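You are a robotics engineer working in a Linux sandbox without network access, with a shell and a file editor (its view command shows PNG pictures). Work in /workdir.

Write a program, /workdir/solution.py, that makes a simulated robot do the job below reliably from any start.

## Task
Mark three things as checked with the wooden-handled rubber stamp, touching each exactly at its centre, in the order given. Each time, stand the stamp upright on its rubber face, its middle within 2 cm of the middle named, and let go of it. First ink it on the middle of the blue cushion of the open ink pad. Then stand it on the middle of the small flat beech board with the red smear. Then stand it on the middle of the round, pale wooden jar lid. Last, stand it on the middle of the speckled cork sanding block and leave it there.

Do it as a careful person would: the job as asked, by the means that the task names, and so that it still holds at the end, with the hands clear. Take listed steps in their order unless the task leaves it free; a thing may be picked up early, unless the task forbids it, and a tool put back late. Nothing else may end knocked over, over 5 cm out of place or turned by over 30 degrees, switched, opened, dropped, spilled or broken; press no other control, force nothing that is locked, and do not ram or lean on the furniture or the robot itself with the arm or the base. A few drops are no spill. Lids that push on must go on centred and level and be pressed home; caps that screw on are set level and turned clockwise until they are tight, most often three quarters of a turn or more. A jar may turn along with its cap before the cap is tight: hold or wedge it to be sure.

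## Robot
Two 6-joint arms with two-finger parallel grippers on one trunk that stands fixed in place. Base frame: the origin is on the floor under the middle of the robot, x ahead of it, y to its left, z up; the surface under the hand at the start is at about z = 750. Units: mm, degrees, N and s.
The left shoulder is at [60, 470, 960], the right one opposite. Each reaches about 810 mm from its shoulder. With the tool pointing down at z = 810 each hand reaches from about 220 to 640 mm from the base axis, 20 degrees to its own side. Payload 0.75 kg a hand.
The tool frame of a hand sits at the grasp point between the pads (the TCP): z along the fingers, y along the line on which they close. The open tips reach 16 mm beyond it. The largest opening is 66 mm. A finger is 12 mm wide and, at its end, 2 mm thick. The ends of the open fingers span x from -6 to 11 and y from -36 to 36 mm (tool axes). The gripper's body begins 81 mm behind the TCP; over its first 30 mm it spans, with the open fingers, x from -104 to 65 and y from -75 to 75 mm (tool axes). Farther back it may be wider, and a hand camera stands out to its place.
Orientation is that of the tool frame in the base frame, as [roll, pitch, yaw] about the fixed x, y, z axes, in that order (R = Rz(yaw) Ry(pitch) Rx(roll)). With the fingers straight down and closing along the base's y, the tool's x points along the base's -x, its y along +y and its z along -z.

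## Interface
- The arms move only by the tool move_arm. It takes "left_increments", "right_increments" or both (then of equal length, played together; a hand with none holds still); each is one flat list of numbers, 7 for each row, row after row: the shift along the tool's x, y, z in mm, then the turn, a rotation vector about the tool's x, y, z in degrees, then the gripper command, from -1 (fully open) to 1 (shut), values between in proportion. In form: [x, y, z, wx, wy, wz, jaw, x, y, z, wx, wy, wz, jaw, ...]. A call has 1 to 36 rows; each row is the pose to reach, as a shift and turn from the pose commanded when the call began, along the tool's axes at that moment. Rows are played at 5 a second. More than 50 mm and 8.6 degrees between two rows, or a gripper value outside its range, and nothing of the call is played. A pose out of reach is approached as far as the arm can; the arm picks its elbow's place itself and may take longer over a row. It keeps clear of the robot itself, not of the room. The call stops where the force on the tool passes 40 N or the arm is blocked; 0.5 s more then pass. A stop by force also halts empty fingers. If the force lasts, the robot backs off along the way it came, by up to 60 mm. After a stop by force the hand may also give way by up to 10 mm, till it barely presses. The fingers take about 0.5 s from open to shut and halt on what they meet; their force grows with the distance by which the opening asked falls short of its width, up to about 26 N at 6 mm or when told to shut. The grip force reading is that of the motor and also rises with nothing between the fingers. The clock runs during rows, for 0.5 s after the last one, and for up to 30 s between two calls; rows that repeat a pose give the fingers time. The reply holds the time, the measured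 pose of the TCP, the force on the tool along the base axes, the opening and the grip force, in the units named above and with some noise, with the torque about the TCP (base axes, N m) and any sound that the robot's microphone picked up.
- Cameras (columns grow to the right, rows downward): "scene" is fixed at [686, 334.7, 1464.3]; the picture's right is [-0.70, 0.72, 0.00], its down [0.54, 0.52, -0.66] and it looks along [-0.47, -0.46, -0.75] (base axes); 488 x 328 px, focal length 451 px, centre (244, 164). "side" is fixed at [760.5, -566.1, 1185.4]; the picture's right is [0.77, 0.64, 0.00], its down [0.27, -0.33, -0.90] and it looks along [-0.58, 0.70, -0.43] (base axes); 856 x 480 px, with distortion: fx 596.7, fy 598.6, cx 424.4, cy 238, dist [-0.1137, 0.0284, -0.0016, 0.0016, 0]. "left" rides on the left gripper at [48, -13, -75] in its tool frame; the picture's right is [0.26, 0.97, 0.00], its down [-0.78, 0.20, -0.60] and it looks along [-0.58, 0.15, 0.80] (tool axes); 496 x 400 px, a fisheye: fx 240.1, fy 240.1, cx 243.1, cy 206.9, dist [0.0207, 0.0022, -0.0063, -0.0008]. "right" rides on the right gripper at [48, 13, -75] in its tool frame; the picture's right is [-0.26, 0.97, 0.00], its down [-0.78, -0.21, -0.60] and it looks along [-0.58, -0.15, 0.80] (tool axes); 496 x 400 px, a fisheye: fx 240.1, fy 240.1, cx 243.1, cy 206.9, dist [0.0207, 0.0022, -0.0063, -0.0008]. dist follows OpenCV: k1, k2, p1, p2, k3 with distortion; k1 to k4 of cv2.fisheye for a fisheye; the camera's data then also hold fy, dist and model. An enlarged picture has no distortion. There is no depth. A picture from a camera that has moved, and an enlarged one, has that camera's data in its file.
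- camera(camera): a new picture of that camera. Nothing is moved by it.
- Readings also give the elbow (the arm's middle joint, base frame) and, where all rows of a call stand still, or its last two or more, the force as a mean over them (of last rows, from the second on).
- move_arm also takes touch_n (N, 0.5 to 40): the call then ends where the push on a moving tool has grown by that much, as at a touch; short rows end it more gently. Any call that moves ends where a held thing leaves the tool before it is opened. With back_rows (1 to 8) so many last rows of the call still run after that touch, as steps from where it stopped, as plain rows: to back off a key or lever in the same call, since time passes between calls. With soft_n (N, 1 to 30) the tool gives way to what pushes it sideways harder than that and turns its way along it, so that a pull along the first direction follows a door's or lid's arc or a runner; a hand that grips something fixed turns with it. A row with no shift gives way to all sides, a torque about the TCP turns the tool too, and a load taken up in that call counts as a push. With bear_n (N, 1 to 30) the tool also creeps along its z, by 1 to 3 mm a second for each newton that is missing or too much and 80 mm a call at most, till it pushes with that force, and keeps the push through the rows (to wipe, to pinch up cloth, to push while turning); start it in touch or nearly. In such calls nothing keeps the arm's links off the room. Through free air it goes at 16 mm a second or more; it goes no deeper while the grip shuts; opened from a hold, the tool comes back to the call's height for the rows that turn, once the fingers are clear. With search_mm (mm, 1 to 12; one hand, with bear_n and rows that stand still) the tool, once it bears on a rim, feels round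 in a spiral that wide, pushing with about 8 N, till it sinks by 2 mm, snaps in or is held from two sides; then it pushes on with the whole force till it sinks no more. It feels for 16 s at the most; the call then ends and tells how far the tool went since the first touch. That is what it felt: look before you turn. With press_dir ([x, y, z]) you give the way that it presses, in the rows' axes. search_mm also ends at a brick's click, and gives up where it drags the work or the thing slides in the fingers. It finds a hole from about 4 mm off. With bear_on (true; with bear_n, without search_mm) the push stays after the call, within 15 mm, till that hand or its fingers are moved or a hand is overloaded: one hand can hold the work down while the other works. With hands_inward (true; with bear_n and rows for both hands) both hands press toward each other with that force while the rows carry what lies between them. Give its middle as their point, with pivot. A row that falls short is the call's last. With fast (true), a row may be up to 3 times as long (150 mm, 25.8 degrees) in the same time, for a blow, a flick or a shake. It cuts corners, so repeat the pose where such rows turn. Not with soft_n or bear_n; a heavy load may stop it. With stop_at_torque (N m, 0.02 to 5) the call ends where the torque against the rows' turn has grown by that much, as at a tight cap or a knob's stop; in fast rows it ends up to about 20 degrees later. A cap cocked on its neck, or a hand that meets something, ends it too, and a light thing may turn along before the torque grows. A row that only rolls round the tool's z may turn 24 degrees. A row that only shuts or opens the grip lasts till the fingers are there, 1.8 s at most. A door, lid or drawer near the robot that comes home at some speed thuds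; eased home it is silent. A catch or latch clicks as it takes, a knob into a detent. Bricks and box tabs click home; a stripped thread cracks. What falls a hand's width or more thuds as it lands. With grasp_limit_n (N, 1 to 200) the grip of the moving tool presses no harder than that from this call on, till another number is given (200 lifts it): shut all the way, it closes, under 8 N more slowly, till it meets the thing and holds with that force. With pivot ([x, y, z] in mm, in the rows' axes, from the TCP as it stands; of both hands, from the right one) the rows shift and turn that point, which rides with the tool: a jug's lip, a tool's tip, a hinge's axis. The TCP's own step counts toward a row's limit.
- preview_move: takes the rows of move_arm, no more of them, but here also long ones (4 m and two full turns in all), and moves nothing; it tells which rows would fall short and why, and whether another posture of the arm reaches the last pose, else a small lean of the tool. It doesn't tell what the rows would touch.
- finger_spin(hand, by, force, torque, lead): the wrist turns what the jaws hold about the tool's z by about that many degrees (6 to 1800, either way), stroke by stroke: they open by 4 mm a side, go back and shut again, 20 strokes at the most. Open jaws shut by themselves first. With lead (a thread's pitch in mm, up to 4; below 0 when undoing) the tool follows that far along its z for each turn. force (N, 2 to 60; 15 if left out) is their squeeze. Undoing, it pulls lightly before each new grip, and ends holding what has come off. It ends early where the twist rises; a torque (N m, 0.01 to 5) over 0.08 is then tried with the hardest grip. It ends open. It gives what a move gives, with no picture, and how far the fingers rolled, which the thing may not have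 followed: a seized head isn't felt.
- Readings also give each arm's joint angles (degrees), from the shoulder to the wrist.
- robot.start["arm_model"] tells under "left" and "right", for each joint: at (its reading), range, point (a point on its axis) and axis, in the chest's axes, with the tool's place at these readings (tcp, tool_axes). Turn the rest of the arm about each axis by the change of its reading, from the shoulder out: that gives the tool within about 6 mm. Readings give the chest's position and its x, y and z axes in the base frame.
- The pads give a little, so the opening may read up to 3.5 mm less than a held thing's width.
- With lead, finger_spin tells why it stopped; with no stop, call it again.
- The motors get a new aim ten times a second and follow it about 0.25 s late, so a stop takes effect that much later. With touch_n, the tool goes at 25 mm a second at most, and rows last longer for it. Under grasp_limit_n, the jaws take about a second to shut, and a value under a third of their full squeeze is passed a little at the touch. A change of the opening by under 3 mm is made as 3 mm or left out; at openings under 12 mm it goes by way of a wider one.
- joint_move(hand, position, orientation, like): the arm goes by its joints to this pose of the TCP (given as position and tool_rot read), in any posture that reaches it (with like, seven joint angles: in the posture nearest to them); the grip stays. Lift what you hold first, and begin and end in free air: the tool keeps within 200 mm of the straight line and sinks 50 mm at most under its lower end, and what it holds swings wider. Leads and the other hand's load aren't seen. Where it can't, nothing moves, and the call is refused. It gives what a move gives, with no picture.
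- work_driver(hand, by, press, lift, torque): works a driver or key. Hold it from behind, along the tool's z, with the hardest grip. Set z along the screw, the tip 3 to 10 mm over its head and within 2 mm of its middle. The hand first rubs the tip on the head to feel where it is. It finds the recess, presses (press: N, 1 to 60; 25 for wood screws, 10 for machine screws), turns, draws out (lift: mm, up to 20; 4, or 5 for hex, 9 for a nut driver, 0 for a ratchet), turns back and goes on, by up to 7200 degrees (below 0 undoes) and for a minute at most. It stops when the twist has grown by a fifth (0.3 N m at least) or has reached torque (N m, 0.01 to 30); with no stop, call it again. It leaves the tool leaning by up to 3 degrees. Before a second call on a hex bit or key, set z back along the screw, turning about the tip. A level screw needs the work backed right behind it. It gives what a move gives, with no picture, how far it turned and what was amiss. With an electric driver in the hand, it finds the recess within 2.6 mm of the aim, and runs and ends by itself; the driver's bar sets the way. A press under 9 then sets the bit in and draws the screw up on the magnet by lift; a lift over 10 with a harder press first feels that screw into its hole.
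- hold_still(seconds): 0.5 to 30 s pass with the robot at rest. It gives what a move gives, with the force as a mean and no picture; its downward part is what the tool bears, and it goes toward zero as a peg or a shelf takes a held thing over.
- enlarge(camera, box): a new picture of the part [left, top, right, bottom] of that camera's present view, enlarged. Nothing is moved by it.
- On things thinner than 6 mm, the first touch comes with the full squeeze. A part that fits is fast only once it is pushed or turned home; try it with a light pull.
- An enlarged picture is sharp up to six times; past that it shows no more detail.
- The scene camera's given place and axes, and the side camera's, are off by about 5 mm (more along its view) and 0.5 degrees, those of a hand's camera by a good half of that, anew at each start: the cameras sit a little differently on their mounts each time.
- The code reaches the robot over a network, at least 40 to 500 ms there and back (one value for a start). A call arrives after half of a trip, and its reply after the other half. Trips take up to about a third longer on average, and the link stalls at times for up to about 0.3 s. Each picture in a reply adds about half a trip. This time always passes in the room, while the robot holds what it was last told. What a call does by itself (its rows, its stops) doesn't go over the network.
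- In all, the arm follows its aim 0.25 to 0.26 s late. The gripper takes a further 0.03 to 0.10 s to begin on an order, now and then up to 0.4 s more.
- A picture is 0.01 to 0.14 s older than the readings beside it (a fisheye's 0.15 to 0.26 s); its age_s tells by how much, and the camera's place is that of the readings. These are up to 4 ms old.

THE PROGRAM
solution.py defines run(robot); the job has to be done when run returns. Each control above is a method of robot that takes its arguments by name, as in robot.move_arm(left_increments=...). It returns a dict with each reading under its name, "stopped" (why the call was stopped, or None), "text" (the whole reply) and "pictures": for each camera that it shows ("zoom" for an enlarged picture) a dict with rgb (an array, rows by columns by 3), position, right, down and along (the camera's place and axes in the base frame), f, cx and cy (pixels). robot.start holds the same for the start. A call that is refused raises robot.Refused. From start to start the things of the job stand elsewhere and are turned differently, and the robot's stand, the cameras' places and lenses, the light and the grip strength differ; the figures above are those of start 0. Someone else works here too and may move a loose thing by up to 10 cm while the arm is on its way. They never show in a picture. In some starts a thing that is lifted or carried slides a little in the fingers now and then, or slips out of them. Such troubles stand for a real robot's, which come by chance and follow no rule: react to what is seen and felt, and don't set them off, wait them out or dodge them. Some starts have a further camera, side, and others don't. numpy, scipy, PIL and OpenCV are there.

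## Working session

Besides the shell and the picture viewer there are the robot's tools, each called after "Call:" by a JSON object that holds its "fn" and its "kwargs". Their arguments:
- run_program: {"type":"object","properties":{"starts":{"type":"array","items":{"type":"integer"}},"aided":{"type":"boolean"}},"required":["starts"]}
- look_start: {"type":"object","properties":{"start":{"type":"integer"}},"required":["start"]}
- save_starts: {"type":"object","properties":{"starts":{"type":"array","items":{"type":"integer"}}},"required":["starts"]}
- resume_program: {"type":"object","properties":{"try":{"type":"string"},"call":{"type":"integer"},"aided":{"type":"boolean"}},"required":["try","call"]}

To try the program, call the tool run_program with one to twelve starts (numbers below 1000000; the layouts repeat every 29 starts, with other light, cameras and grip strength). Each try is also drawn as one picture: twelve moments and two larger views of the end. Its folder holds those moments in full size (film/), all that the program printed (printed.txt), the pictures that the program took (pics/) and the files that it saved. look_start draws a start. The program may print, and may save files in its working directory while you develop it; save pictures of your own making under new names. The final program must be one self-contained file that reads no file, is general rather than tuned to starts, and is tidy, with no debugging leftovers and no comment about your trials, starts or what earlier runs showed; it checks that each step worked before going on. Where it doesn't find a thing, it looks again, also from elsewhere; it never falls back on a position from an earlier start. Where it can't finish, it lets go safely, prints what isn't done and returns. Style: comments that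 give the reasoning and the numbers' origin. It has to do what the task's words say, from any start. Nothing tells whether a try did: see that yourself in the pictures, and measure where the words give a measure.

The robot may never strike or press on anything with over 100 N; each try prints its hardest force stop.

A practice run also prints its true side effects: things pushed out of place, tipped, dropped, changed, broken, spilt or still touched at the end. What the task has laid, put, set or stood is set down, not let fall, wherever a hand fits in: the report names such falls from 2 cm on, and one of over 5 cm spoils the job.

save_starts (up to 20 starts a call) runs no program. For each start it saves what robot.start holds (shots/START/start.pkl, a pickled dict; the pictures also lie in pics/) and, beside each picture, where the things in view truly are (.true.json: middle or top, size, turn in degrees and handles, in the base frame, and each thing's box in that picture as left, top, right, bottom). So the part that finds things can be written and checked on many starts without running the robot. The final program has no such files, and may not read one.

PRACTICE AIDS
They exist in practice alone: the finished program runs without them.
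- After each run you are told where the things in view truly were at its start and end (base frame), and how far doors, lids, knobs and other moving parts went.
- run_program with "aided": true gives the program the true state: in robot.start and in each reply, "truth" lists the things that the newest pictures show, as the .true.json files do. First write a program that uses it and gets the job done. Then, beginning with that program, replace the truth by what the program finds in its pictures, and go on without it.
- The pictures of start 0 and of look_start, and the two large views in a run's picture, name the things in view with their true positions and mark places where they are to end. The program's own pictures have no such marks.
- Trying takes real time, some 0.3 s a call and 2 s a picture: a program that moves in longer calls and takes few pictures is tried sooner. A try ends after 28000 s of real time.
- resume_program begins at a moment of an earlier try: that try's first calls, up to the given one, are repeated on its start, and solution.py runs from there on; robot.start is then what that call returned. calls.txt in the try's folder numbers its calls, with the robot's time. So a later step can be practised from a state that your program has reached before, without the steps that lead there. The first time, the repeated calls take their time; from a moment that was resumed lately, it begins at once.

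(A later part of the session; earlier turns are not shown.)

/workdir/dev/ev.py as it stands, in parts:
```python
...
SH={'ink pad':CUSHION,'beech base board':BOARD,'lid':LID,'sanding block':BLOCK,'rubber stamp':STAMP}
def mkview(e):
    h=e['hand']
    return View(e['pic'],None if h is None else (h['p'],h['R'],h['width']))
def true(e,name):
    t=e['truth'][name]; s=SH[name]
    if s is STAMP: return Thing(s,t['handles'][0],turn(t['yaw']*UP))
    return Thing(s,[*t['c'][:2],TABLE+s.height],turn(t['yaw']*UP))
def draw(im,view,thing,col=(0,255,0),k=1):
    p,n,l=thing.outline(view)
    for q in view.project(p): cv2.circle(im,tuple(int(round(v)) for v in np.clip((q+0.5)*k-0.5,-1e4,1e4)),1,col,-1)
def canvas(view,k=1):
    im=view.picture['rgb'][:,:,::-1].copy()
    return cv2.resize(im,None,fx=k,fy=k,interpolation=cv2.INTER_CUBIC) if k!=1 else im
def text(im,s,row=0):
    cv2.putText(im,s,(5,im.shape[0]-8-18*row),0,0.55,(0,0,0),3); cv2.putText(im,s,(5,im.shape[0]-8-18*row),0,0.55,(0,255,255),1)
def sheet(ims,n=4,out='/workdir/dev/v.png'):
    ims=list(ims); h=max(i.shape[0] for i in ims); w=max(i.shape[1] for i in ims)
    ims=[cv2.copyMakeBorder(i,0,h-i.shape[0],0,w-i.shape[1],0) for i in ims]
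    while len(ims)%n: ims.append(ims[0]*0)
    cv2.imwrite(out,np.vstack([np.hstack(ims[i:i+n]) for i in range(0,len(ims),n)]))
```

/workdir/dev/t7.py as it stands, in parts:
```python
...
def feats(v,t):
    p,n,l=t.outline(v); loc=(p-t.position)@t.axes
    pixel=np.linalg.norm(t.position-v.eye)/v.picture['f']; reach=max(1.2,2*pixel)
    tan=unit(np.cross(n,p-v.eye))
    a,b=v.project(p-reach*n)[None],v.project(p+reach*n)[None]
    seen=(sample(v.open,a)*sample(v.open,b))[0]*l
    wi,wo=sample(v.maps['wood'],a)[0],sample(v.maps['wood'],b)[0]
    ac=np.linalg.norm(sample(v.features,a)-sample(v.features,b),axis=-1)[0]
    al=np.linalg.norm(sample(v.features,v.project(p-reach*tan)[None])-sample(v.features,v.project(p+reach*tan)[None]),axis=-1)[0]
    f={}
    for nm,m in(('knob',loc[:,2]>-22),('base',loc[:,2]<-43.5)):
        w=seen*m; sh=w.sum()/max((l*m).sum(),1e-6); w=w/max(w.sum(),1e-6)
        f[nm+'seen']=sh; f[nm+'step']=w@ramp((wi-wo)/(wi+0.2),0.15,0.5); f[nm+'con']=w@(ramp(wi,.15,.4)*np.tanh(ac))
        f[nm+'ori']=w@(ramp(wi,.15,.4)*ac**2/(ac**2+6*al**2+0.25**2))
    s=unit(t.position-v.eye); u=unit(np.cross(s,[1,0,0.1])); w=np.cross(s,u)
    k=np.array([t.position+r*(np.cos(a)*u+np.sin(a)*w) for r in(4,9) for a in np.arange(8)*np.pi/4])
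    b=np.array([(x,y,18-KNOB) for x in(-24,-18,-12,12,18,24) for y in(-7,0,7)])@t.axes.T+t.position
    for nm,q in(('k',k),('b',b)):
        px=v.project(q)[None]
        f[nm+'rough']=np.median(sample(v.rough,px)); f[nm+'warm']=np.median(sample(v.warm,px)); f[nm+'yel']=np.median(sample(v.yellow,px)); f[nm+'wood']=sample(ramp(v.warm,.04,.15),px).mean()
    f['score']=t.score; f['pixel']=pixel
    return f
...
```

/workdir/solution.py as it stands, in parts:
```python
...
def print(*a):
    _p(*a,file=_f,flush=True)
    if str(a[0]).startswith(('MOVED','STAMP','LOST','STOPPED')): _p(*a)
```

Call:
{"fn": "run_program", "kwargs": {"starts": [13,14,15,16,17,18], "aided": true}}

```text
start 13: the program ran to its end; ended at 190 s after 137 calls; force stops 0; side effects: none; picture: runs/008_start13/film.png
truly, at the start (base frame, mm): rubber stamp middle [347.0, -36.0, 789.0], turned -90.0 degrees; ink pad top [455.0, 178.0, 764.0], turned 68.0 degrees; beech base board middle [482.0, 41.0, 756.0], turned -161.0 degrees; lid middle [530.0, -110.0, 763.0], turned -90.0 degrees; sanding block middle [376.0, -202.0, 765.0], turned 79.0 degrees; ink pad middle [421.0, 192.0, 758.0], turned 68.0 degrees; sponge middle [420.0, -350.0, 766.0]; long steel bolt middle [532.0, 260.0, 753.0], turned 50.0 degrees; large brass pulley middle [560.0, 190.0, 756.0], turned -82.0 degrees; large brass pulley middle [605.0, 130.0, 756.0], turned -104.0 degrees; windmill sails middle [729.0, 180.0, 959.0], turned to -0.0 degrees (shut 0.0, open 360.0); wooden sorting tray middle [450.0, 430.0, 763.0], turned -90.0 degrees; kitchen scale tare button middle [674.0, -125.0, 769.0], slid to -0.0 (shut 0.0, open 2.0); green five-hole strip middle [655.0, 80.0, 750.0], turned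 -102.0 degrees; cleaning cloth middle [453.0, -504.0, 751.0], its own corners [[354.0, -411.0, 751.0], [358.0, -598.0, 751.0], [546.0, -595.0, 751.0], [542.0, -408.0, 751.0]], 100% lying open; oil dish middle [640.0, -400.0, 773.0], turned -90.0 degrees
truly, at the end (base frame, mm): rubber stamp middle [376.0, -204.0, 819.0], turned -103.0 degrees; ink pad top [455.0, 178.0, 764.0], turned 68.0 degrees; beech base board middle [482.0, 41.0, 756.0], turned -161.0 degrees; lid middle [530.0, -110.0, 763.0], turned -90.0 degrees; sanding block middle [376.0, -202.0, 765.0], turned 79.0 degrees; sponge middle [420.0, -350.0, 766.0]; wooden sorting tray middle [450.0, 430.0, 763.0], turned -90.0 degrees; cleaning cloth middle [453.0, -504.0, 751.0], its own corners [[354.0, -411.0, 751.0], [358.0, -598.0, 751.0], [546.0, -595.0, 751.0], [542.0, -408.0, 751.0]], 100% lying open; green five-hole strip middle [474.0, 519.0, 754.0], turned -82.0 degrees; red five-hole strip middle [502.0, 520.0, 754.0], turned -96.0 degrees; ink pad middle [421.0, 192.0, 758.0], turned 68.0 degrees; long steel bolt middle [532.0, 260.0, 753.0], turned 50.0 degrees; oil dish middle [640.0, -400.0, 773.0], turned -90.0 degrees; large brass pulley middle [560.0, 190.0, 756.0], turned -82.0 degrees; windmill sails middle [729.0, 180.0, 959.0], turned to -0.0 degrees (shut 0.0, open 360.0); large brass pulley middle [605.0, 130.0, 756.0], turned -104.0 degrees
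truly, parts that move: windmill sails turns from 0 (shut) to 360 (open) degrees: -0 at the start, -0 to -0 on the way, -0 at the end; kitchen scale tare button slides from 0 (shut) to 2 (open) mm: -0 at the start, -0 to -0 on the way, -0 at the end; winding key turns from 0 (shut) to 360 (open) degrees: 0 at the start, 0 to 0 on the way, 0 at the end; brake lever turns from 0 (shut) to 30 (open) degrees: -0 at the start, -0 to -0 on the way, -0 at the end; spray bottle trigger turns from 0 (shut) to 20 (open) degrees: -0 at the start, -0 to -0 on the way, -0 at the end

start 14: the program ran to its end; ended at 154 s after 149 calls; force stops 0; side effects: none; picture: runs/008_start14/film.png
truly, at the start (base frame, mm): rubber stamp middle [321.0, 0.0, 789.0], turned -90.0 degrees; ink pad top [404.0, 116.0, 764.0], turned 91.0 degrees; beech base board middle [444.0, -10.0, 756.0], turned 14.0 degrees; lid middle [480.0, -160.0, 763.0], turned -90.0 degrees; sanding block middle [333.0, -164.0, 765.0], turned 99.0 degrees; ink pad middle [368.0, 116.0, 758.0], turned 91.0 degrees; large brass pulley middle [510.0, 140.0, 756.0], turned -82.0 degrees; long steel bolt middle [482.0, 210.0, 753.0], turned 50.0 degrees; large brass pulley middle [555.0, 80.0, 756.0], turned -104.0 degrees; windmill sails middle [679.0, 130.0, 959.0], turned to -0.0 degrees (shut 0.0, open 360.0); green five-hole strip middle [605.0, 30.0, 750.0], turned -102.0 degrees; sponge middle [370.0, -400.0, 766.0]; wooden sorting tray middle [400.0, 380.0, 763.0], turned -90.0 degrees; kitchen scale tare button middle [624.0, -175.0, 769.0], slid to -0.0 (shut 0.0, open 2.0); spray bottle trigger middle [740.0, -283.0, 975.0], turned to -0.0 degrees (shut 0.0, open 20.0); winding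 key middle [720.0, 67.0, 802.0], turned to 0.0 degrees (shut 0.0, open 360.0)
truly, at the end (base frame, mm): rubber stamp middle [331.0, -158.0, 819.0], turned -81.0 degrees; ink pad top [404.0, 116.0, 764.0], turned 91.0 degrees; beech base board middle [444.0, -10.0, 756.0], turned 15.0 degrees; lid middle [480.0, -160.0, 763.0], turned -90.0 degrees; sanding block middle [333.0, -164.0, 765.0], turned 99.0 degrees; sponge middle [370.0, -400.0, 766.0]; wooden sorting tray middle [400.0, 380.0, 763.0], turned -90.0 degrees; green five-hole strip middle [424.0, 469.0, 754.0], turned -82.0 degrees; red five-hole strip middle [452.0, 470.0, 754.0], turned -96.0 degrees; cleaning cloth middle [403.0, -554.0, 751.0], its own corners [[304.0, -460.0, 751.0], [308.0, -648.0, 751.0], [496.0, -645.0, 751.0], [492.0, -457.0, 751.0]], 100% lying open; pick-up magnet middle [550.0, 440.0, 764.0], turned -90.0 degrees; green triangular bracket middle [455.0, 568.0, 756.0], turned -55.0 degrees; oil dish middle [590.0, -450.0, 773.0], turned -90.0 degrees; ink pad middle [368.0, 116.0, 758.0], turned 91.0 degrees; large brass pulley middle [510.0, 140.0, 756.0], turned -82.0 degrees; red seven-hole strip middle [585.0, 555.0, 750.0], turned -32.0 degrees
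truly, parts that move: windmill sails turns from 0 (shut) to 360 (open) degrees: -0 at the start, -0 to -0 on the way, -0 at the end; kitchen scale tare button slides from 0 (shut) to 2 (open) mm: -0 at the start, -0 to -0 on the way, -0 at the end; spray bottle trigger turns from 0 (shut) to 20 (open) degrees: -0 at the start, -0 to -0 on the way, -0 at the end; winding key turns from 0 (shut) to 360 (open) degrees: 0 at the start, 0 to 0 on the way, 0 at the end

start 15: the program ran to its end; ended at 155 s after 145 calls; force stops 0; side effects: none; picture: runs/008_start15/film.png
truly, at the start (base frame, mm): rubber stamp middle [381.0, -30.0, 789.0], turned -90.0 degrees; ink pad top [399.0, 190.0, 764.0], turned -91.0 degrees; beech base board middle [486.0, 46.0, 756.0], turned -26.0 degrees; lid middle [530.0, -110.0, 763.0], turned -90.0 degrees; sanding block middle [388.0, -162.0, 765.0], turned -75.0 degrees; sponge middle [420.0, -350.0, 766.0]; ink pad middle [435.0, 189.0, 758.0], turned -91.0 degrees; long steel bolt middle [532.0, 260.0, 753.0], turned 50.0 degrees; cleaning cloth middle [453.0, -504.0, 751.0], its own corners [[354.0, -410.0, 751.0], [358.0, -598.0, 751.0], [546.0, -595.0, 751.0], [542.0, -407.0, 751.0]], 100% lying open; large brass pulley middle [560.0, 190.0, 756.0], turned -82.0 degrees; oil dish middle [640.0, -400.0, 773.0], turned -90.0 degrees; kitchen scale tare button middle [674.0, -125.0, 769.0], slid to -0.0 (shut 0.0, open 2.0); spray bottle trigger middle [790.0, -233.0, 975.0], turned to -0.0 degrees (shut 0.0, open 20.0); large brass pulley middle [605.0, 130.0, 756.0], turned -104.0 degrees; wooden sorting tray middle [450.0, 430.0, 763.0], turned -90.0 degrees; windmill sails middle [729.0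, 180.0, 959.0], turned to -0.0 degrees (shut 0.0, open 360.0)
truly, at the end (base frame, mm): rubber stamp middle [388.0, -164.0, 819.0], turned -81.0 degrees; ink pad top [399.0, 190.0, 764.0], turned -91.0 degrees; beech base board middle [486.0, 46.0, 756.0], turned -26.0 degrees; lid middle [530.0, -110.0, 763.0], turned -90.0 degrees; sanding block middle [388.0, -162.0, 765.0], turned -75.0 degrees; sponge middle [420.0, -350.0, 766.0]; wooden sorting tray middle [450.0, 430.0, 763.0], turned -90.0 degrees; cleaning cloth middle [453.0, -504.0, 751.0], its own corners [[354.0, -410.0, 751.0], [358.0, -598.0, 751.0], [546.0, -595.0, 751.0], [542.0, -407.0, 751.0]], 100% lying open; green five-hole strip middle [474.0, 519.0, 754.0], turned -82.0 degrees; ink pad middle [435.0, 189.0, 758.0], turned -91.0 degrees; red five-hole strip middle [502.0, 520.0, 754.0], turned -96.0 degrees; long steel bolt middle [532.0, 260.0, 753.0], turned 50.0 degrees; pick-up magnet middle [600.0, 490.0, 764.0], turned -90.0 degrees; oil dish middle [640.0, -400.0, 773.0], turned -90.0 degrees; large brass pulley middle [560.0, 190.0, 756.0], turned -82.0 degrees; green triangular bracket middle [505.0, 618.0, 756.0], turned -55.0 degrees
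truly, parts that move: kitchen scale tare button slides from 0 (shut) to 2 (open) mm: -0 at the start, -0 to -0 on the way, -0 at the end; spray bottle trigger turns from 0 (shut) to 20 (open) degrees: -0 at the start, -0 to -0 on the way, -0 at the end; windmill sails turns from 0 (shut) to 360 (open) degrees: -0 at the start, -0 to -0 on the way, -0 at the end; winding key turns from 0 (shut) to 360 (open) degrees: 0 at the start, 0 to 0 on the way, 0 at the end

start 16: the program ran to its end; ended at 172 s after 153 calls; force stops 0; side effects: none; picture: runs/008_start16/film.png
truly, at the start (base frame, mm): rubber stamp middle [391.0, -33.0, 789.0], turned -90.0 degrees; ink pad top [457.0, 131.0, 764.0], turned 131.0 degrees; beech base board middle [536.0, -44.0, 756.0], turned 16.0 degrees; lid middle [530.0, -160.0, 763.0], turned -90.0 degrees; sanding block middle [379.0, -150.0, 765.0], turned -72.0 degrees; sponge middle [420.0, -400.0, 766.0]; ink pad middle [430.0, 107.0, 758.0], turned 131.0 degrees; kitchen scale tare button middle [674.0, -175.0, 769.0], slid to -0.0 (shut 0.0, open 2.0); long steel bolt middle [532.0, 210.0, 753.0], turned 50.0 degrees; large brass pulley middle [560.0, 140.0, 756.0], turned -82.0 degrees; large brass pulley middle [605.0, 80.0, 756.0], turned -104.0 degrees; spray bottle trigger middle [790.0, -284.0, 975.0], turned to -0.0 degrees (shut 0.0, open 20.0); green five-hole strip middle [655.0, 30.0, 750.0], turned -102.0 degrees; oil dish middle [640.0, -450.0, 773.0], turned -90.0 degrees
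truly, at the end (base frame, mm): rubber stamp middle [375.0, -140.0, 819.0], turned -59.0 degrees; ink pad top [457.0, 131.0, 764.0], turned 131.0 degrees; beech base board middle [536.0, -44.0, 756.0], turned 16.0 degrees; lid middle [530.0, -160.0, 763.0], turned -90.0 degrees; sanding block middle [379.0, -150.0, 765.0], turned -72.0 degrees; sponge middle [420.0, -400.0, 766.0]; long steel bolt middle [388.0, 405.0, 757.0], turned -70.0 degrees; wooden sorting tray middle [450.0, 380.0, 763.0], turned -90.0 degrees; green five-hole strip middle [474.0, 469.0, 754.0], turned -82.0 degrees; cleaning cloth middle [453.0, -554.0, 751.0], its own corners [[354.0, -461.0, 751.0], [358.0, -648.0, 751.0], [546.0, -645.0, 751.0], [542.0, -458.0, 751.0]], 100% lying open; green triangular bracket middle [505.0, 568.0, 756.0], turned -55.0 degrees; long steel bolt middle [532.0, 210.0, 753.0], turned 50.0 degrees; pick-up magnet middle [600.0, 440.0, 764.0], turned -90.0 degrees; ink pad middle [430.0, 107.0, 758.0], turned 131.0 degrees; oil dish middle [640.0, -450.0, 773.0], turned -90.0 degrees; large brass pulley middle [560.0, 140.0, 756.0], turned -82.0 degrees
truly, parts that move: kitchen scale tare button slides from 0 (shut) to 2 (open) mm: -0 at the start, -0 to -0 on the way, -0 at the end; spray bottle trigger turns from 0 (shut) to 20 (open) degrees: -0 at the start, -0 to -0 on the way, -0 at the end; windmill sails turns from 0 (shut) to 360 (open) degrees: -0 at the start, -0 to -0 on the way, -0 at the end; winding key turns from 0 (shut) to 360 (open) degrees: 0 at the start, 0 to 0 on the way, 0 at the end; brake lever turns from 0 (shut) to 30 (open) degrees: -0 at the start, -0 to -0 on the way, -0 at the end

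start 17: the program ran to its end; ended at 151 s after 141 calls; force stops 0; side effects: none; picture: runs/008_start17/film.png
truly, at the start (base frame, mm): rubber stamp middle [292.0, 104.0, 789.0], turned -90.0 degrees; ink pad top [373.0, 240.0, 764.0], turned 77.0 degrees; beech base board middle [513.0, 77.0, 756.0], turned -34.0 degrees; lid middle [480.0, -60.0, 763.0], turned -90.0 degrees; sanding block middle [332.0, -148.0, 765.0], turned 41.0 degrees; ink pad middle [338.0, 248.0, 758.0], turned 77.0 degrees; large brass pulley middle [510.0, 240.0, 756.0], turned -82.0 degrees; windmill sails middle [679.0, 230.0, 959.0], turned to -0.0 degrees (shut 0.0, open 360.0); long steel bolt middle [482.0, 310.0, 753.0], turned 50.0 degrees; large brass pulley middle [555.0, 180.0, 756.0], turned -104.0 degrees; sponge middle [370.0, -300.0, 766.0]; green five-hole strip middle [605.0, 130.0, 750.0], turned -102.0 degrees; wooden sorting tray middle [400.0, 480.0, 763.0], turned -90.0 degrees; long steel bolt middle [338.0, 505.0, 757.0], turned -70.0 degrees; winding key middle [720.0, 167.0, 802.0], turned to 0.0 degrees (shut 0.0, open 360.0); brake lever middle [720.0, 295.0, 810.0], turned to -0.0 degrees (shut 0.0, open 30.0)
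truly, at the end (base frame, mm): rubber stamp middle [326.0, -146.0, 819.0], turned -119.0 degrees; ink pad top [373.0, 240.0, 764.0], turned 77.0 degrees; beech base board middle [513.0, 77.0, 756.0], turned -34.0 degrees; lid middle [480.0, -60.0, 763.0], turned -90.0 degrees; sanding block middle [332.0, -148.0, 765.0], turned 41.0 degrees; sponge middle [370.0, -300.0, 766.0]; cleaning cloth middle [403.0, -454.0, 751.0], its own corners [[304.0, -360.0, 751.0], [308.0, -548.0, 751.0], [496.0, -545.0, 751.0], [492.0, -357.0, 751.0]], 100% lying open; wooden sorting tray middle [400.0, 480.0, 763.0], turned -90.0 degrees; ink pad middle [338.0, 248.0, 758.0], turned 77.0 degrees; long steel bolt middle [482.0, 310.0, 753.0], turned 50.0 degrees; green five-hole strip middle [424.0, 569.0, 754.0], turned -82.0 degrees; red five-hole strip middle [452.0, 570.0, 754.0], turned -96.0 degrees; large brass pulley middle [510.0, 240.0, 756.0], turned -82.0 degrees; oil dish middle [590.0, -350.0, 773.0], turned -90.0 degrees; pick-up magnet middle [550.0, 540.0, 764.0], turned -90.0 degrees; windmill sails middle [679.0, 230.0, 959.0], turned to -0.0 degrees (shut 0.0, open 360.0)
truly, parts that move: windmill sails turns from 0 (shut) to 360 (open) degrees: -0 at the start, -0 to -0 on the way, -0 at the end; winding key turns from 0 (shut) to 360 (open) degrees: 0 at the start, 0 to 0 on the way, 0 at the end; brake lever turns from 0 (shut) to 30 (open) degrees: -0 at the start, -0 to -0 on the way, -0 at the end; kitchen scale tare button slides from 0 (shut) to 2 (open) mm: -0 at the start, -0 to -0 on the way, -0 at the end; spray bottle trigger turns from 0 (shut) to 20 (open) degrees: -0 at the start, -0 to -0 on the way, -0 at the end

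start 18: the program ran to its end; ended at 140 s after 138 calls; force stops 0; side effects: none; picture: runs/008_start18/film.png
truly, at the start (base frame, mm): rubber stamp middle [319.0, 98.0, 789.0], turned -90.0 degrees; ink pad top [397.0, 218.0, 764.0], turned 94.0 degrees; beech base board middle [471.0, 44.0, 756.0], turned 87.0 degrees; lid middle [480.0, -110.0, 763.0], turned -90.0 degrees; sanding block middle [323.0, -89.0, 765.0], turned 24.0 degrees; ink pad middle [361.0, 216.0, 758.0], turned 94.0 degrees; large brass pulley middle [510.0, 190.0, 756.0], turned -82.0 degrees; long steel bolt middle [482.0, 260.0, 753.0], turned 50.0 degrees; sponge middle [370.0, -350.0, 766.0]; large brass pulley middle [555.0, 130.0, 756.0], turned -104.0 degrees; windmill sails middle [679.0, 180.0, 959.0], turned to -0.0 degrees (shut 0.0, open 360.0); kitchen scale tare button middle [624.0, -125.0, 769.0], slid to -0.0 (shut 0.0, open 2.0); green five-hole strip middle [605.0, 80.0, 750.0], turned -102.0 degrees; wooden sorting tray middle [400.0, 430.0, 763.0], turned -90.0 degrees; spray bottle trigger middle [740.0, -233.0, 975.0], turned to -0.0 degrees (shut 0.0, open 20.0); winding key middle [720.0, 117.0, 802.0], turned to 0.0 degrees (shut 0.0, open 360.0)
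truly, at the end (base frame, mm): rubber stamp middle [329.0, -90.0, 819.0], turned -138.0 degrees; ink pad top [397.0, 218.0, 764.0], turned 94.0 degrees; beech base board middle [471.0, 44.0, 756.0], turned 87.0 degrees; lid middle [480.0, -110.0, 763.0], turned -90.0 degrees; sanding block middle [323.0, -89.0, 765.0], turned 24.0 degrees; sponge middle [370.0, -350.0, 766.0]; wooden sorting tray middle [400.0, 430.0, 763.0], turned -90.0 degrees; cleaning cloth middle [403.0, -504.0, 751.0], its own corners [[304.0, -411.0, 751.0], [308.0, -598.0, 751.0], [496.0, -595.0, 751.0], [492.0, -408.0, 751.0]], 100% lying open; ink pad middle [361.0, 216.0, 758.0], turned 94.0 degrees; green five-hole strip middle [424.0, 519.0, 754.0], turned -82.0 degrees; red five-hole strip middle [452.0, 520.0, 754.0], turned -96.0 degrees; long steel bolt middle [482.0, 260.0, 753.0], turned 50.0 degrees; oil dish middle [590.0, -400.0, 773.0], turned -90.0 degrees; pick-up magnet middle [550.0, 490.0, 764.0], turned -90.0 degrees; large brass pulley middle [510.0, 190.0, 756.0], turned -82.0 degrees; green triangular bracket middle [455.0, 618.0, 756.0], turned -55.0 degrees
truly, parts that move: windmill sails turns from 0 (shut) to 360 (open) degrees: -0 at the start, -0 to -0 on the way, -0 at the end; kitchen scale tare button slides from 0 (shut) to 2 (open) mm: -0 at the start, -0 to -0 on the way, -0 at the end; spray bottle trigger turns from 0 (shut) to 20 (open) degrees: -0 at the start, -0 to -0 on the way, -0 at the end; winding key turns from 0 (shut) to 360 (open) degrees: 0 at the start, 0 to 0 on the way, 0 at the end
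```

```bash
cd /workdir/dev; cat > data.py <<'EOF'
import pickle,glob,numpy as np
def runs():
    ds=sorted(glob.glob('/workdir/runs/00[78]_start*'),key=lambda s:int(s.split('start')[-1]))
    return ['/workdir/runs/005_start0']+ds
def load(d): return pickle.load(open(d+'/log.pkl','rb'))
EOF
python3 - <<'EOF'
from data import *
for d in runs():
    out=[]
    for e in load(d):
        if e['tag'] in('shut','standoff','over'):
            s=e['truth']['rubber stamp']; h=e['hand']
            q=(np.array(s['handles'][0])-h['p'])@h['R']
            if e['tag']=='shut': q0=q; w0=h['width']
            if e['tag']=='over': out.append('%s t%d w%.1f'%(np.round(q-q0).astype(int),s['tilt'],h['width']-w0))
    print(d[-7:],' | '.join(out))
EOF
```

```text
_start0 [ 0 -1  0] t1 w0.0 | [ 0 -1  1] t0 w0.0 | [0 1 0] t1 w0.0 | [3 1 1] t2 w0.3
_start1 [0 0 1] t2 w-0.1 | [0 0 1] t0 w0.0 | [-1  4 -1] t7 w-0.2 | [-2 -4  1] t1 w0.0
_start2 [0 1 2] t2 w0.3 | [-3  1 -1] t1 w0.0 | [ 2  0 -1] t3 w0.0 | [2 1 0] t1 w0.0
_start3 [-1  0  1] t0 w0.0 | [2 0 1] t1 w0.0 | [1 0 0] t0 w0.2 | [-5  1  0] t2 w0.0
_start4 [-10   4  -2] t1 w0.0 | [3 1 0] t5 w0.0 | [ 1 -1 -1] t0 w0.0 | [6 5 0] t4 w0.0
_start5 [-2 -2  0] t4 w0.0 | [0 5 0] t2 w0.0 | [-3 -2  2] t1 w0.0 | [ 1 -1  0] t2 w0.0
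_start6 [ 4 -3 -3] t4 w0.0 | [-2  0  3] t4 w0.0 | [ 4 -1  1] t2 w0.0 | [-1 -1  0] t1 w-0.1
_start7 [ 1 -2 -1] t4 w0.0 | [-1  1  0] t1 w0.0 | [ 1 -1 -1] t2 w-0.1 | [-3 -2  0] t1 w0.0
_start8 [10  6 -5] t2 w0.0 | [-2  2  0] t1 w0.0 | [-1  1  0] t1 w0.0 | [-2 -4  1] t3 w0.0
_start9 [1 1 2] t0 w0.0 | [ 0  0 -1] t0 w0.0 | [ 0 -2  2] t0 w0.0 | [ 0 -1  0] t1 w0.0
start10 [-1 -2 -2] t1 w0.0 | [1 1 1] t1 w0.0 | [4 2 4] t2 w0.6 | [ 1  2 -1] t1 w0.0
start11 [1 1 3] t4 w0.0 | [0 1 1] t0 w0.0 | [-3 -1 -1] t2 w0.0 | [ 1 -1 -1] t1 w0.0
start12 [ 1  2 -1] t1 w0.0 | [-3  4  1] t1 w0.0 | [ 0 -3  1] t3 w0.0 | [0 0 0] t1 w0.0
start13 [2 1 0] t1 w0.0 | [-1  0  1] t0 w0.0 | [ 2 -1  0] t7 w0.7 | [-1  0  0] t1 w0.0
start14 [-1  0  1] t1 w0.4 | [0 1 0] t1 w0.0 | [ 0 -1 -2] t3 w0.0 | [-3  0  0] t0 w0.0
start15 [-1  3 -2] t2 w0.0 | [ 0 -1  1] t1 w-0.1 | [0 0 0] t1 w-0.1 | [0 1 0] t0 w0.0
start16 [-3  0  0] t1 w0.0 | [3 2 1] t1 w0.0 | [ 1 -1 -1] t1 w0.0 | [ 2  4 -1] t2 w0.0
start17 [ 1  0 -2] t2 w0.0 | [-1  1  1] t1 w0.0 | [ 0  1 -1] t6 w0.0 | [3 2 0] t2 w0.0
start18 [ 1  0 -1] t1 w-0.2 | [-1  0  2] t1 w-0.1 | [ 0  3 -1] t4 w0.4 | [-3 -2  1] t3 w0.1
```

```bash
cd /workdir/dev; cat > vision.py <<'EOF'
import cv2
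import numpy as np
from scipy.spatial.transform import Rotation as Rot

UP = np.array([0.0, 0.0, 1.0])
TABLE = 750.0


def unit(v):
    return v / np.maximum(np.linalg.norm(v, axis=-1, keepdims=True), 1e-9)


def ramp(value, zero, one):
    return np.clip((value - zero) / (one - zero), 0.0, 1.0)


def turn(vector):
    return Rot.from_rotvec(vector, degrees=True).as_matrix()


def lattice(*ticks):
    return np.stack(np.meshgrid(*ticks, indexing="ij"), axis=-1).reshape(-1, len(ticks))


def slab(length, width, low, high):
    corners = np.array([[1, 1], [-1, 1], [-1, -1], [1, -1]]) * [length / 2, width / 2]
    return np.array([[[x, y, z] for x, y in corners] for z in (low, high)])


def lathe(profile, sides):
    angles = np.arange(sides) * 2 * np.pi / sides
    return np.array([[[r * np.cos(a), r * np.sin(a), z] for a in angles] for z, r in profile])


class Shape:
    def __init__(self, name, parts, height, face, yaw_step=10, colour="wood", balls=(), labelled=False):
        self.name, self.parts, self.height, self.face = name, parts, height, face
        self.yaw_step, self.colour, self.balls = yaw_step, colour, balls
        pieces = []
        for rings in parts:
            around, rise = np.roll(rings, -1, axis=1) - rings, rings[1:] - rings[:-1]
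            sides = unit(np.cross(around[:-1], rise))
            if labelled and rings is parts[0]:
                sides[0, ::2] = unit(0.05 * sides[0, ::2] - UP)
            cap = np.broadcast_to(UP, sides[:1].shape)
            faces = np.concatenate([-cap, sides, cap])
            for edges in (rings, around, faces[:-1], faces[1:]), (rings[:-1], rise, np.roll(sides, 1, axis=1), sides):
                for begin, run, one, other in zip(*(e.reshape(-1, 3) for e in edges)):
                    count = int(np.ceil(np.linalg.norm(run) / 7))
                    pieces += [(begin + run * (i + 0.5) / count, run / count, one, other) for i in range(count)]
        self.edges = np.array(pieces).transpose(1, 0, 2)

    def outline(self, eye):
        points, runs, one, other = self.edges
        sight = unit(points - eye)
        rim = (sight * one).sum(1) * (sight * other).sum(1) < 0
        points, across = points[rim], np.cross(sight[rim], runs[rim])
        normals = unit(across) * np.sign((across * (one + other)[rim]).sum(1))[:, None]
        lengths = np.linalg.norm(across, axis=1)
        keep, beside = lengths > 0.7, points + 1.5 * normals - eye
        for z, radius in self.balls:
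            depth = unit(beside) @ (z * UP - eye)
            keep &= (((z * UP - eye) ** 2).sum() - depth ** 2 > radius ** 2) | (depth > np.linalg.norm(beside, axis=1))
        return points[keep], normals[keep], lengths[keep]


KNOB = 61.0
HANDLE = [(z - KNOB, r) for z, r in ((26, 7), (34, 7), (44, 10), (53, 14), (60, 15.5), (67, 14), (73, 9.5), (77, 3))]
STAMP = Shape("stamp", [slab(61, 28, 3.5 - KNOB, 17 - KNOB), lathe(HANDLE, 16)], KNOB,
              np.r_[lattice([-6, 0, 6], [-6, 0, 6], [-8, 2]), lattice([-22, -15, 15, 22], [-5, 0, 5], [18 - KNOB])], 15,
              balls=[(-39, 7)] + HANDLE[:5], labelled=True)
CUSHION = Shape("blue cushion", [slab(102, 64, -0.5, 0)], 14, lattice(range(-40, 41, 4), range(-24, 25, 4), [0]), colour="blue")
BOARD = Shape("beech board", [slab(109, 69, -12, 0)], 12, lattice(range(-44, 45, 2), range(-26, 27, 2), [0]))
LID = Shape("jar lid", [lathe([(-15, 50), (-2, 50), (0, 48)], 48)], 25, lathe([(0, r) for r in (20, 30, 40)], 48).reshape(-1, 3), 180)
BLOCK = Shape("cork block", [slab(108, 60, -30, 0)], 30, lattice(range(-44, 45, 2), range(-22, 23, 2), [0]))


class Thing:
    def __init__(self, shape, position, axes, slack=(0.5, 0.3)):
        self.shape, self.position, self.axes, self.slack = shape, np.array(position, float), axes, slack
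        self.score = self.seen = 0.0

    @property
    def yaw(self):
        return np.degrees(np.arctan2(self.axes[1, 0], self.axes[0, 0]))

    def place(self, points):
        return points @ self.axes.T + self.position

    def outline(self, view):
        points, normals, lengths = self.shape.outline((view.eye - self.position) @ self.axes)
        return self.place(points), normals @ self.axes.T, lengths


class View:
    def __init__(self, picture, hand=None):
        self.picture = picture
        self.given = np.array(picture["position"]), np.array([picture[k] for k in ("right", "down", "along")])
        self.pivot = self.given[0] if hand is None else hand[0]
        self.doubt = np.array([0.5, 0.5, 5.0] if hand is None else [3.0, 3.0, 5.0])
        self.correct(np.zeros(3))
        rgb = cv2.GaussianBlur(picture["rgb"].astype(np.float32), (0, 0), 0.8)
        high, low = rgb.max(axis=2), rgb.min(axis=2)
        grey = rgb[(high > 70) & (high < 250) & (low > 0.82 * high)]
        if len(grey) > 500:
            rgb = np.where((low > 245)[..., None], rgb, rgb / np.median(grey / grey.mean(axis=1, keepdims=True), axis=0))
        red, green, blue = cv2.split(rgb)
        self.warm = (red - blue) / (red + blue + 20)
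        self.yellow = (2 * green - red - blue) / (red + green + blue + 30)
        self.light = np.log(rgb.mean(axis=2) + 15)
        self.maps = {"wood": ramp(self.warm, 0.03, 0.33), "blue": ramp(-self.warm, 0.05, 0.45)}
        self.features = cv2.medianBlur(cv2.merge([self.light / 0.15, self.warm / 0.08, self.yellow / 0.025]), 5)
        self.fine = cv2.GaussianBlur(self.light, (0, 0), 0.7) - cv2.GaussianBlur(self.light, (0, 0), 2)
        self.rough = cv2.medianBlur(np.abs(self.fine), 5)
        self.burnt = high > 245
        self.tan = (ramp(self.warm, 0.04, 0.15) * ramp(self.warm, 0.48, 0.4) * ramp(self.yellow, -0.06, -0.03)
                    * np.where(self.burnt, 1, ramp(self.yellow, 0.05, 0.03))).astype(np.float32)
        self.open = np.ones(high.shape, np.uint8)
        if picture.get("model") == "fisheye":
            rows, columns = np.indices(high.shape)
            self.open[np.hypot(columns - picture["cx"], rows - picture["cy"]) > picture["f"]] = 0
        if hand is not None:
            position, axes, width = hand
            for side in (-1, 1):
                rings = [lattice(xs, side * (width / 2 + np.array([0, thick])), [z]) @ axes.T + position
                         for z, xs, thick in ((16, (-6, 7), 3), (-40, (-20, 24), 27), (-70, (-25, 32), 45))]
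                for a, b in zip(rings, rings[1:]):
                    self.open &= 1 - self.cover(np.linspace(a, b, 5), 5)

    def correct(self, error):
        self.error = np.array(error, float)
        tilt = turn([error[0], error[1], 0])
        self.eye = self.pivot + tilt @ (self.given[0] - self.pivot) + error[2] * UP
        self.axes = self.given[1] @ tilt.T

    def pixel(self, point):
        return np.linalg.norm(point - self.eye) / self.picture["f"]

    def project(self, points):
        p = self.picture
        x, y, z = np.moveaxis((points - self.eye) @ self.axes.T, -1, 0)
        if p.get("model") == "fisheye":
            radius = np.hypot(x, y) + 1e-9
            angle = np.arctan2(radius, z)
            scale = angle * np.polyval([*p["dist"][::-1], 1], np.minimum(angle * angle, 2)) / radius
        else:
            scale = 1 / np.maximum(z, 1)
            if "dist" in p:
                scale = scale * np.polyval([p["dist"][1], p["dist"][0], 1], np.minimum((x * x + y * y) * scale ** 2, 1))
        return np.stack([p["cx"] + p["f"] * x * scale, p["cy"] + p.get("fy", p["f"]) * y * scale], axis=-1)

    def cover(self, points, margin):
        mask = np.zeros_like(self.open)
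        hull = cv2.convexHull(np.clip(self.project(points.reshape(-1, 3)), -5000, 5000).astype(np.int32))
        cv2.fillConvexPoly(mask, hull, 1)
        cv2.polylines(mask, [hull], True, 1, 2 * margin)
        return mask

    def clear_of(self, stamp):
        mask = self.open.copy()
        if stamp is not None:
            for part in stamp.shape.parts:
                mask &= 1 - self.cover(stamp.place(part), 4)
        return mask


def sample(image, pixels):
    flat = np.ascontiguousarray(pixels.reshape(-1, pixels.shape[-2], 2), np.float32)
    how = cv2.INTER_NEAREST if image.dtype == np.uint8 else cv2.INTER_LINEAR
    return cv2.remap(image, flat, None, how).reshape(pixels.shape[:-1] + image.shape[2:])


def edge(view, shape, mask, points, steps):
    inner, outer = view.project(points - steps), view.project(points + steps)
    inside, outside = sample(view.maps[shape.colour], inner), sample(view.maps[shape.colour], outer)
    drop = np.maximum(inside - outside, 0)
    sure = ramp(drop / (inside + 0.2), 0.15, 0.5)
    if shape is STAMP:
        middle, aside = (inner + outer) / 2, (outer - inner)[..., ::-1] * [0.5, -0.5]
        across, along = (((sample(view.features, a) - sample(view.features, b)) ** 2).sum(axis=-1)
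                         for a, b in ((inner, outer), (middle - aside, middle + aside)))
        line = ramp(inside, 0.15, 0.4) * across / (across + 6 * along + 0.06)
        drop, sure = np.maximum(drop, 0.5 * line * np.tanh(np.sqrt(across))), np.maximum(sure, line)
    return drop, sure, sample(mask, inner) * sample(mask, outer)


def grade(view, thing, mask, reach, shifts=np.zeros((1, 3))):
    points, normals, lengths = thing.outline(view)
    _, sure, seen = edge(view, thing.shape, mask, points + shifts[:, None], reach * normals)
    share = seen @ lengths / lengths.sum()
    score = (sure * seen) @ lengths / lengths.sum() / np.maximum(share, 0.45)
    if thing.shape is STAMP:
        pixels = view.project(thing.place(STAMP.face) + shifts[:, None])
        grain = 0.012 * max(1.0, view.pixel(thing.position) / 0.7)
        seen = sample(mask, pixels)
        plain = sample(view.tan, pixels) * ramp(sample(view.rough, pixels), 2 * grain, grain)
        score = score * ramp((plain * seen).sum(axis=1) / np.maximum(seen.sum(axis=1), len(STAMP.face) / 2), 0.0, 0.85)
    return score, share


def search(view, shape, mask, around, radius, tilt, count=4):
    pitch, tile, reach = (3.0, 12, 2.5) if shape is STAMP else (5.0, 10, 5.0)
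    ticks = pitch * np.arange(-(radius // pitch), radius // pitch + 1)
    grid = (around + lattice(ticks, ticks, [0])).reshape(len(ticks), -1, 3)
    pixels = view.project(grid)
    likely = (sample(cv2.blur(view.maps[shape.colour], (9, 9)), pixels) > 0.25) | (sample(view.open - mask, pixels) > 0)
    scores, yaws = np.zeros(likely.shape), np.zeros(likely.shape)
    for i, j in lattice(*[range(0, len(ticks), tile)] * 2):
        rows, columns = np.nonzero(likely[i:i + tile, j:j + tile])
        if len(rows):
            at = rows + i, columns + j
            middle = grid[at].mean(axis=0)
            for yaw in np.arange(0, 180 if tilt[2, 2] > 0.9 else 360, shape.yaw_step):
                score, _ = grade(view, Thing(shape, middle, turn(yaw * UP) @ tilt), mask, reach, grid[at] - middle)
                yaws[at] = np.where(score > scores[at], yaw, yaws[at])
                scores[at] = np.maximum(score, scores[at])
    found = []
    while len(found) < count and scores.max() > 0.25:
        at = np.unravel_index(scores.argmax(), scores.shape)
        found.append(Thing(shape, grid[at], turn(yaws[at] * UP) @ tilt))
        found[-1].score = scores[at]
        scores[np.linalg.norm(grid - grid[at], axis=2) < 4 * pitch] = 0
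    return found


def fit(view, things, masks):
    first, prior = [(t.position, t.axes) for t in things], view.error
    doubt = np.concatenate([view.doubt, [0.5]] + [[30, 30, t.slack[0], t.slack[1], t.slack[1], 20] for t in things])
    state = np.zeros(len(doubt))
    for span in (9, 7, 5, 4, 3, 2.5, 2, 2):
        normal, right = np.diag(doubt ** -2.0), -state / doubt ** 2
        offsets = np.linspace(-span, span, 25)
        for k, (thing, mask) in enumerate(zip(things, masks)):
            points, normals, lengths = thing.outline(view)
            pixel = view.pixel(thing.position)
            reach = max(1.0, 1.5 * pixel)
            line = points[:, None] + (offsets + state[3] * pixel)[:, None] * normals[:, None]
            drop, sure, seen = edge(view, thing.shape, mask, line, reach * normals[:, None])
            pull = (drop * seen) ** 3 * np.exp(-0.5 * (offsets / span) ** 2)
            peak = pull.argmax(axis=1)
            pull *= np.abs(offsets - offsets[peak, None]) <= 1.5 * reach
            miss = pull @ offsets / (pull.sum(axis=1) + 1e-9)
            weights = lengths / 7 * (sure * seen).max(axis=1) * seen[:, 12] / ((1 + (2 * miss / span) ** 2) * (1 + pixel)) ** 2
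            slopes = np.zeros((len(points), len(state)))
            slopes[:, :2] = -np.radians(np.cross(points - view.pivot, normals))[:, :2]
            slopes[:, 2], slopes[:, 3] = -normals[:, 2], pixel
            slopes[:, 4 + 6 * k:10 + 6 * k] = np.c_[normals, np.radians(np.cross(points - thing.position, normals))]
            normal += slopes.T @ (weights[:, None] * slopes)
            right += slopes.T @ (weights * miss)
        state += np.linalg.solve(normal, right)
        view.correct(prior + state[:3])
        for thing, (position, axes), change in zip(things, first, state[4:].reshape(-1, 6)):
            thing.position, thing.axes = position + change[:3], turn(change[3:]) @ axes
    for thing, mask in zip(things, masks):
        (thing.score,), (thing.seen,) = grade(view, thing, mask, max(1.3, 2 * view.pixel(thing.position)))
    view.cov = np.linalg.inv(normal)
EOF
cat > t9.py <<'EOF'
from ev import *
import pickle
def surf(v,t,mask):
    P=t.place(t.shape.face); px=v.project(P); m=sample(mask,px[None])[0]>0
    if m.sum()<20: return None
    px=px[m][None]; a=unit(v.project(P[m]+t.axes[:,0])-px[0]); b=a[:,::-1]*[1,-1]
    def en(d): return np.abs(sample(v.fine,px+d)-sample(v.fine,px-d))
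    al,ac=en(a),en(b); y=sample(v.yellow,px)
    return dict(share=m.mean(),along=np.median(al),across=np.median(ac),ratio=np.mean(al)/np.mean(ac),mratio=np.median(al)/np.median(ac),rough=np.median(sample(v.rough,px)),yel=np.median(y),red=np.mean(y<np.median(y)-0.04),warm=np.median(sample(v.warm,px)),col=np.mean(sample(v.maps[t.shape.colour],px)>0.2),pixel=v.pixel(t.position),score=t.score,seen=t.seen)
rows=[]; S=[]
for d in runs():
    for i,e in enumerate(load(d)):
        if e['tag'] in('placed','shut','down','around'): continue
        v=mkview(e); tt=true(e,'rubber stamp'); st=None
        if e['tag'] in('standoff','over'): c=[Thing(STAMP,e['hand']['p']+3*e['hand']['R'][:,2]*-1,tt.axes,(6,8))]
        else: c=search(v,STAMP,v.open,tt.position,30,np.eye(3),2)
        for t in c:
            v.correct([0,0,0]); fit(v,[t],[v.open])
            if st is None or t.score>st.score: st=t; err=v.error
        if st is not None:
            v.correct(err); S.append((e['tag'],st.score,st.seen))
        mask=v.clear_of(st); err=v.error
        for name,s in list(SH.items())[:4]:
            tt=true(e,name)
            for s2 in ([BOARD,BLOCK] if s in(BOARD,BLOCK) else [s]):
                v.correct(err)
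                c=search(v,s2,mask,np.r_[tt.position[:2],TABLE+s2.height],40,np.eye(3),1)
                if not c: continue
                t=c[0]; fit(v,[t],[mask]); f=surf(v,t,mask)
                if f and t.score>0.6: rows.append(dict(f,run=d,i=i,tag=e['tag'],cam=e['cam'],real=s.name,model=s2.name))
pickle.dump((rows,S),open('surf.pkl','wb'))
EOF
time python3 t9.py; cat > t10.py <<'EOF'
import pickle,numpy as np
np.set_printoptions(precision=3,suppress=True,linewidth=200)
R,S=pickle.load(open('surf.pkl','rb'))
for t in ('survey','far','near','standoff','over','left'): print(t,np.percentile([s[1] for s in S if s[0]==t],[0,2,10,50]))
for real,model in sorted({(r['real'],r['model']) for r in R}):
  for nm,sel in(('near',lambda r:r['pixel']<1.2),('far',lambda r:r['pixel']>=1.2)):
    Q=[r for r in R if (r['real'],r['model'])==(real,model) and sel(r)]
    if Q: print(real[:4],model[:4],nm,len(Q),' '.join('%s%s'%(k,np.percentile([r[k] for r in Q],[2,50,98])) for k in(('mratio','ratio','rough','red','yel') if real[:4]!='blue' else('warm','col','score'))))
EOF
python3 t10.py
```

```text
survey [0.23  0.25  0.445 0.752]
far [0.503 0.554 0.625 0.719]
near [0.522 0.611 0.653 0.747]
standoff [0.29  0.538 0.623 0.735]
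over [0.367 0.503 0.613 0.742]
left [0.543 0.576 0.631 0.726]
beec beec near 196 mratio[0.076 0.124 1.692] ratio[0.095 0.165 1.457] rough[0.015 0.03  0.04 ] red[0.    0.257 0.331] yel[-0.033  0.002  0.013]
beec beec far 168 mratio[0.088 0.174 2.939] ratio[0.11  0.236 2.784] rough[0.01  0.022 0.038] red[0.    0.294 0.331] yel[-0.03  -0.003  0.015]
beec cork near 163 mratio[0.072 0.176 4.598] ratio[0.096 0.273 3.54 ] rough[0.014 0.028 0.039] red[0.    0.228 0.348] yel[-0.046  0.001  0.011]
beec cork far 109 mratio[0.097 0.189 2.407] ratio[0.129 0.266 2.086] rough[0.012 0.023 0.036] red[0.    0.293 0.339] yel[-0.044 -0.005  0.013]
blue blue near 129 warm[-0.447 -0.41  -0.242] col[1. 1. 1.] score[0.735 1.    1.   ]
blue blue far 123 warm[-0.447 -0.284 -0.176] col[0.913 1.    1.   ] score[0.627 1.    1.   ]
cork beec near 92 mratio[0.659 1.002 1.771] ratio[0.639 0.981 1.613] rough[0.014 0.023 0.032] red[0. 0. 0.] yel[0.001 0.007 0.035]
cork beec far 99 mratio[0.445 0.945 2.042] ratio[0.43  0.961 2.137] rough[0.01  0.018 0.035] red[0.    0.    0.004] yel[-0.002  0.01   0.05 ]
cork cork near 91 mratio[0.78  1.    1.348] ratio[0.822 0.992 1.211] rough[0.013 0.021 0.031] red[0. 0. 0.] yel[0.001 0.007 0.029]
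cork cork far 94 mratio[0.551 0.953 1.274] ratio[0.501 0.969 1.191] rough[0.009 0.015 0.023] red[0.    0.    0.001] yel[-0.001  0.011  0.051]
jar  jar  near 160 mratio[0.698 1.344 2.526] ratio[0.592 1.333 2.029] rough[0.002 0.004 0.006] red[0.    0.    0.066] yel[0.041 0.053 0.103]
jar  jar  far 123 mratio[0.326 0.841 1.466] ratio[0.209 0.703 1.419] rough[0.002 0.003 0.009] red[0. 0. 0.] yel[0.016 0.06  0.105]
real	1m19.405s
user	1m18.937s
sys	0m0.568s
```

```bash
cd /workdir/dev; cat >> vision.py <<'EOF'


def surface(view, thing, mask):
    if thing.shape is STAMP:
        return 1.0
    points = thing.place(thing.shape.face)
    points = points[sample(mask, view.project(points)[None])[0] > 0]
    if len(points) < 0.12 * len(thing.shape.face):
        return 0.0
    pixels = view.project(points)[None]
    coloured = ramp(np.mean(sample(view.maps[thing.shape.colour], pixels) > 0.15), 0.6, 0.9)
    if thing.shape is CUSHION:
        return coloured
    rough, yellow = np.median(sample(view.rough, pixels)), sample(view.yellow, pixels)
    if thing.shape is LID:
        return coloured * ramp(rough, 0.015, 0.01) * ramp(np.median(yellow), 0.0, 0.025)
    lengthwise = unit(view.project(points + thing.axes[:, 0]) - pixels)
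    along, across = (np.median(np.abs(sample(view.fine, pixels + step) - sample(view.fine, pixels - step))) + 1e-6
                     for step in (lengthwise, lengthwise[..., ::-1] * [1, -1]))
    smear = np.mean(yellow < np.median(yellow) - 0.03)
    if thing.shape is BOARD:
        hidden = 1 - len(points) / len(BOARD.face)
        return coloured * ramp(along / across, 0.6, 0.4) * ramp(smear + 0.2 * hidden, 0.0, 0.06)
    return coloured * ramp(abs(np.log(along / across)), 0.9, 0.6) * ramp(rough, 0.005, 0.009) * ramp(smear, 0.1, 0.04)


def locate(view, shape, around, radius, stamp=None, tilt=np.eye(3)):
    mask, before = view.clear_of(stamp), view.error
    best, error = None, before
    for thing in search(view, shape, mask, around, radius, tilt):
        view.correct(before)
        fit(view, [thing], [mask])
        thing.score *= surface(view, thing, mask)
        if best is None or thing.score > best.score:
            best, error = thing, view.error
    view.correct(error)
    return best
EOF
cat > t11.py <<'EOF'
from ev import *
import pickle,sys
rng=np.random.default_rng(0)
R=[]; ims=[]
def foot(t): return t.place(-KNOB*UP)
def truefoot(e):
    s=e['truth']['rubber stamp']; return s['c']+(s['c']-np.array(s['handles'][0]))*39/22 if s['tilt']>1 else s['c']
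for d in runs()[int(sys.argv[1])::2]:
    for i,e in enumerate(load(d)):
        if e['tag'] in('placed','survey'): continue
        v=mkview(e); tt=true(e,'rubber stamp'); h=e['hand']; tag=e['tag']; tg=None
        if tag in('far','near','around','left'):
            st=locate(v,STAMP,tt.position+np.r_[rng.uniform(-10,10,2),0],120 if tag=='far' else 24)
            if st is None: print('none',d,i); continue
        else:
            st=Thing(STAMP,h['p']+h['R']@grip[0],h['R']@grip[1],(5,5))
            if tag=='shut': st.position=h['p']+h['R']@(grip[0]*[1,0,1])
            fit(v,[st],[v.open])
        P=(v.eye+(st.position-v.eye)@v.axes.T@v.given[1]-v.eye+v.given[0]); A=v.given[1].T@v.axes@st.axes
        grip=((P-h['p'])@h['R'],h['R'].T@A)
        r=dict(run=d,i=i,tag=tag,target=e['target'],s=st.score,grip=grip[0],dy=(st.yaw-tt.yaw+90)%180-90,ds=st.position-tt.position,width=h['width'])
        if tag in('standoff','over','left'):
            t2=true(e,e['target']); tg=locate(v,t2.shape,t2.position+np.r_[rng.uniform(-10,10,2),0],130 if tag!='left' else 30,st)
            if tg is not None:
                sf=surface(v,tg,v.clear_of(st)); v.correct([0,0,0]); fit(v,[st,tg],[v.open,v.clear_of(st)]); tg.score*=sf
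                r.update(t=tg.score,seen=tg.seen,err=(foot(st)-tg.position-(truefoot(e)-t2.position))[:2],errk=(st.position-tg.position-(tt.position-t2.position)),sd=np.sqrt(np.linalg.eigvalsh(v.cov[10:12,10:12]).max()))
            else: r.update(t=0,seen=0,err=np.array([99,99]),errk=np.array([99,99,99]),sd=99)
        R.append(r)
        if st.score<0.5 or np.linalg.norm(r['ds'])>22 or abs(r['dy'])>12 or r.get('t',1)<0.6 or np.linalg.norm(r.get('errk',[0,0])[:2])>6:
            im=canvas(v); draw(im,v,st)
            if tg is not None: draw(im,v,tg,(255,0,255))
            text(im,'%s %s s%.2f dy%d t%.2f seen%.2f e%s'%(d[-7:],tag,st.score,r['dy'],r.get('t',0),r.get('seen',0),np.round(r.get('errk',0)))); ims.append(im)
pickle.dump((R,ims),open('flow%s.pkl'%sys.argv[1],'wb'))
EOF
cat > t12.py <<'EOF'
from ev import *
import pickle
R=[];ims=[]
for k in '01': a,b=pickle.load(open('flow%s.pkl'%k,'rb')); R+=a; ims+=b
np.set_printoptions(precision=2)
for tag in('far','near','around','shut','standoff','over','down','left'):
    Q=[r for r in R if r['tag']==tag]
    print(tag.ljust(8),'s',np.percentile([r['s'] for r in Q],[0,3,10,50]),'dy',np.percentile([abs(r['dy']) for r in Q],[50,90,100]),end=' ')
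    if 't' in Q[0]: print('t',np.percentile([r['t'] for r in Q],[0,10,25,50]),'errk',np.percentile([np.linalg.norm(r['errk'][:2]) for r in Q if r['t']>0.6],[50,90,100]),'errz',np.percentile([r['errk'][2] for r in Q if r['t']>0.6],[0,50,100]),end='')
    print()
print(len(ims)); o=int(sys.argv[1]) if len(sys.argv)>1 else 0; sheet(ims[o:o+20])
EOF
export OMP_NUM_THREADS=1; time (python3 t11.py 0 & python3 t11.py 1; wait); python3 t12.py
```

```text
far      s [0.49 0.57 0.62 0.72] dy [ 1.67  6.09 11.97] 
near     s [0.52 0.64 0.67 0.75] dy [1.37 6.26 8.15] 
around   s [0.59 0.65 0.69 0.78] dy [ 1.91  6.5  17.17] 
shut     s [0.59 0.63 0.67 0.74] dy [ 1.64  5.07 10.28] 
standoff s [0.59 0.64 0.66 0.74] dy [ 1.58  5.24 11.57] t [0. 0. 0. 0.] errk [3.56 5.64 7.69] errz [-2.27  0.61  4.48]
over     s [0.62 0.67 0.69 0.75] dy [1.4  4.86 6.95] t [0.44 0.85 0.95 1.  ] errk [ 3.68  7.18 10.07] errz [-5.3   1.    8.54]
down     s [0.55 0.62 0.66 0.72] dy [1.25 4.78 7.03] 
left     s [0.54 0.6  0.64 0.72] dy [ 1.81  6.04 13.66] t [0.91 0.96 0.99 1.  ] errk [1.97 3.24 5.98] errz [-0.14  0.07  0.18]
88
real	0m40.373s
user	1m14.603s
sys	0m1.156s
```

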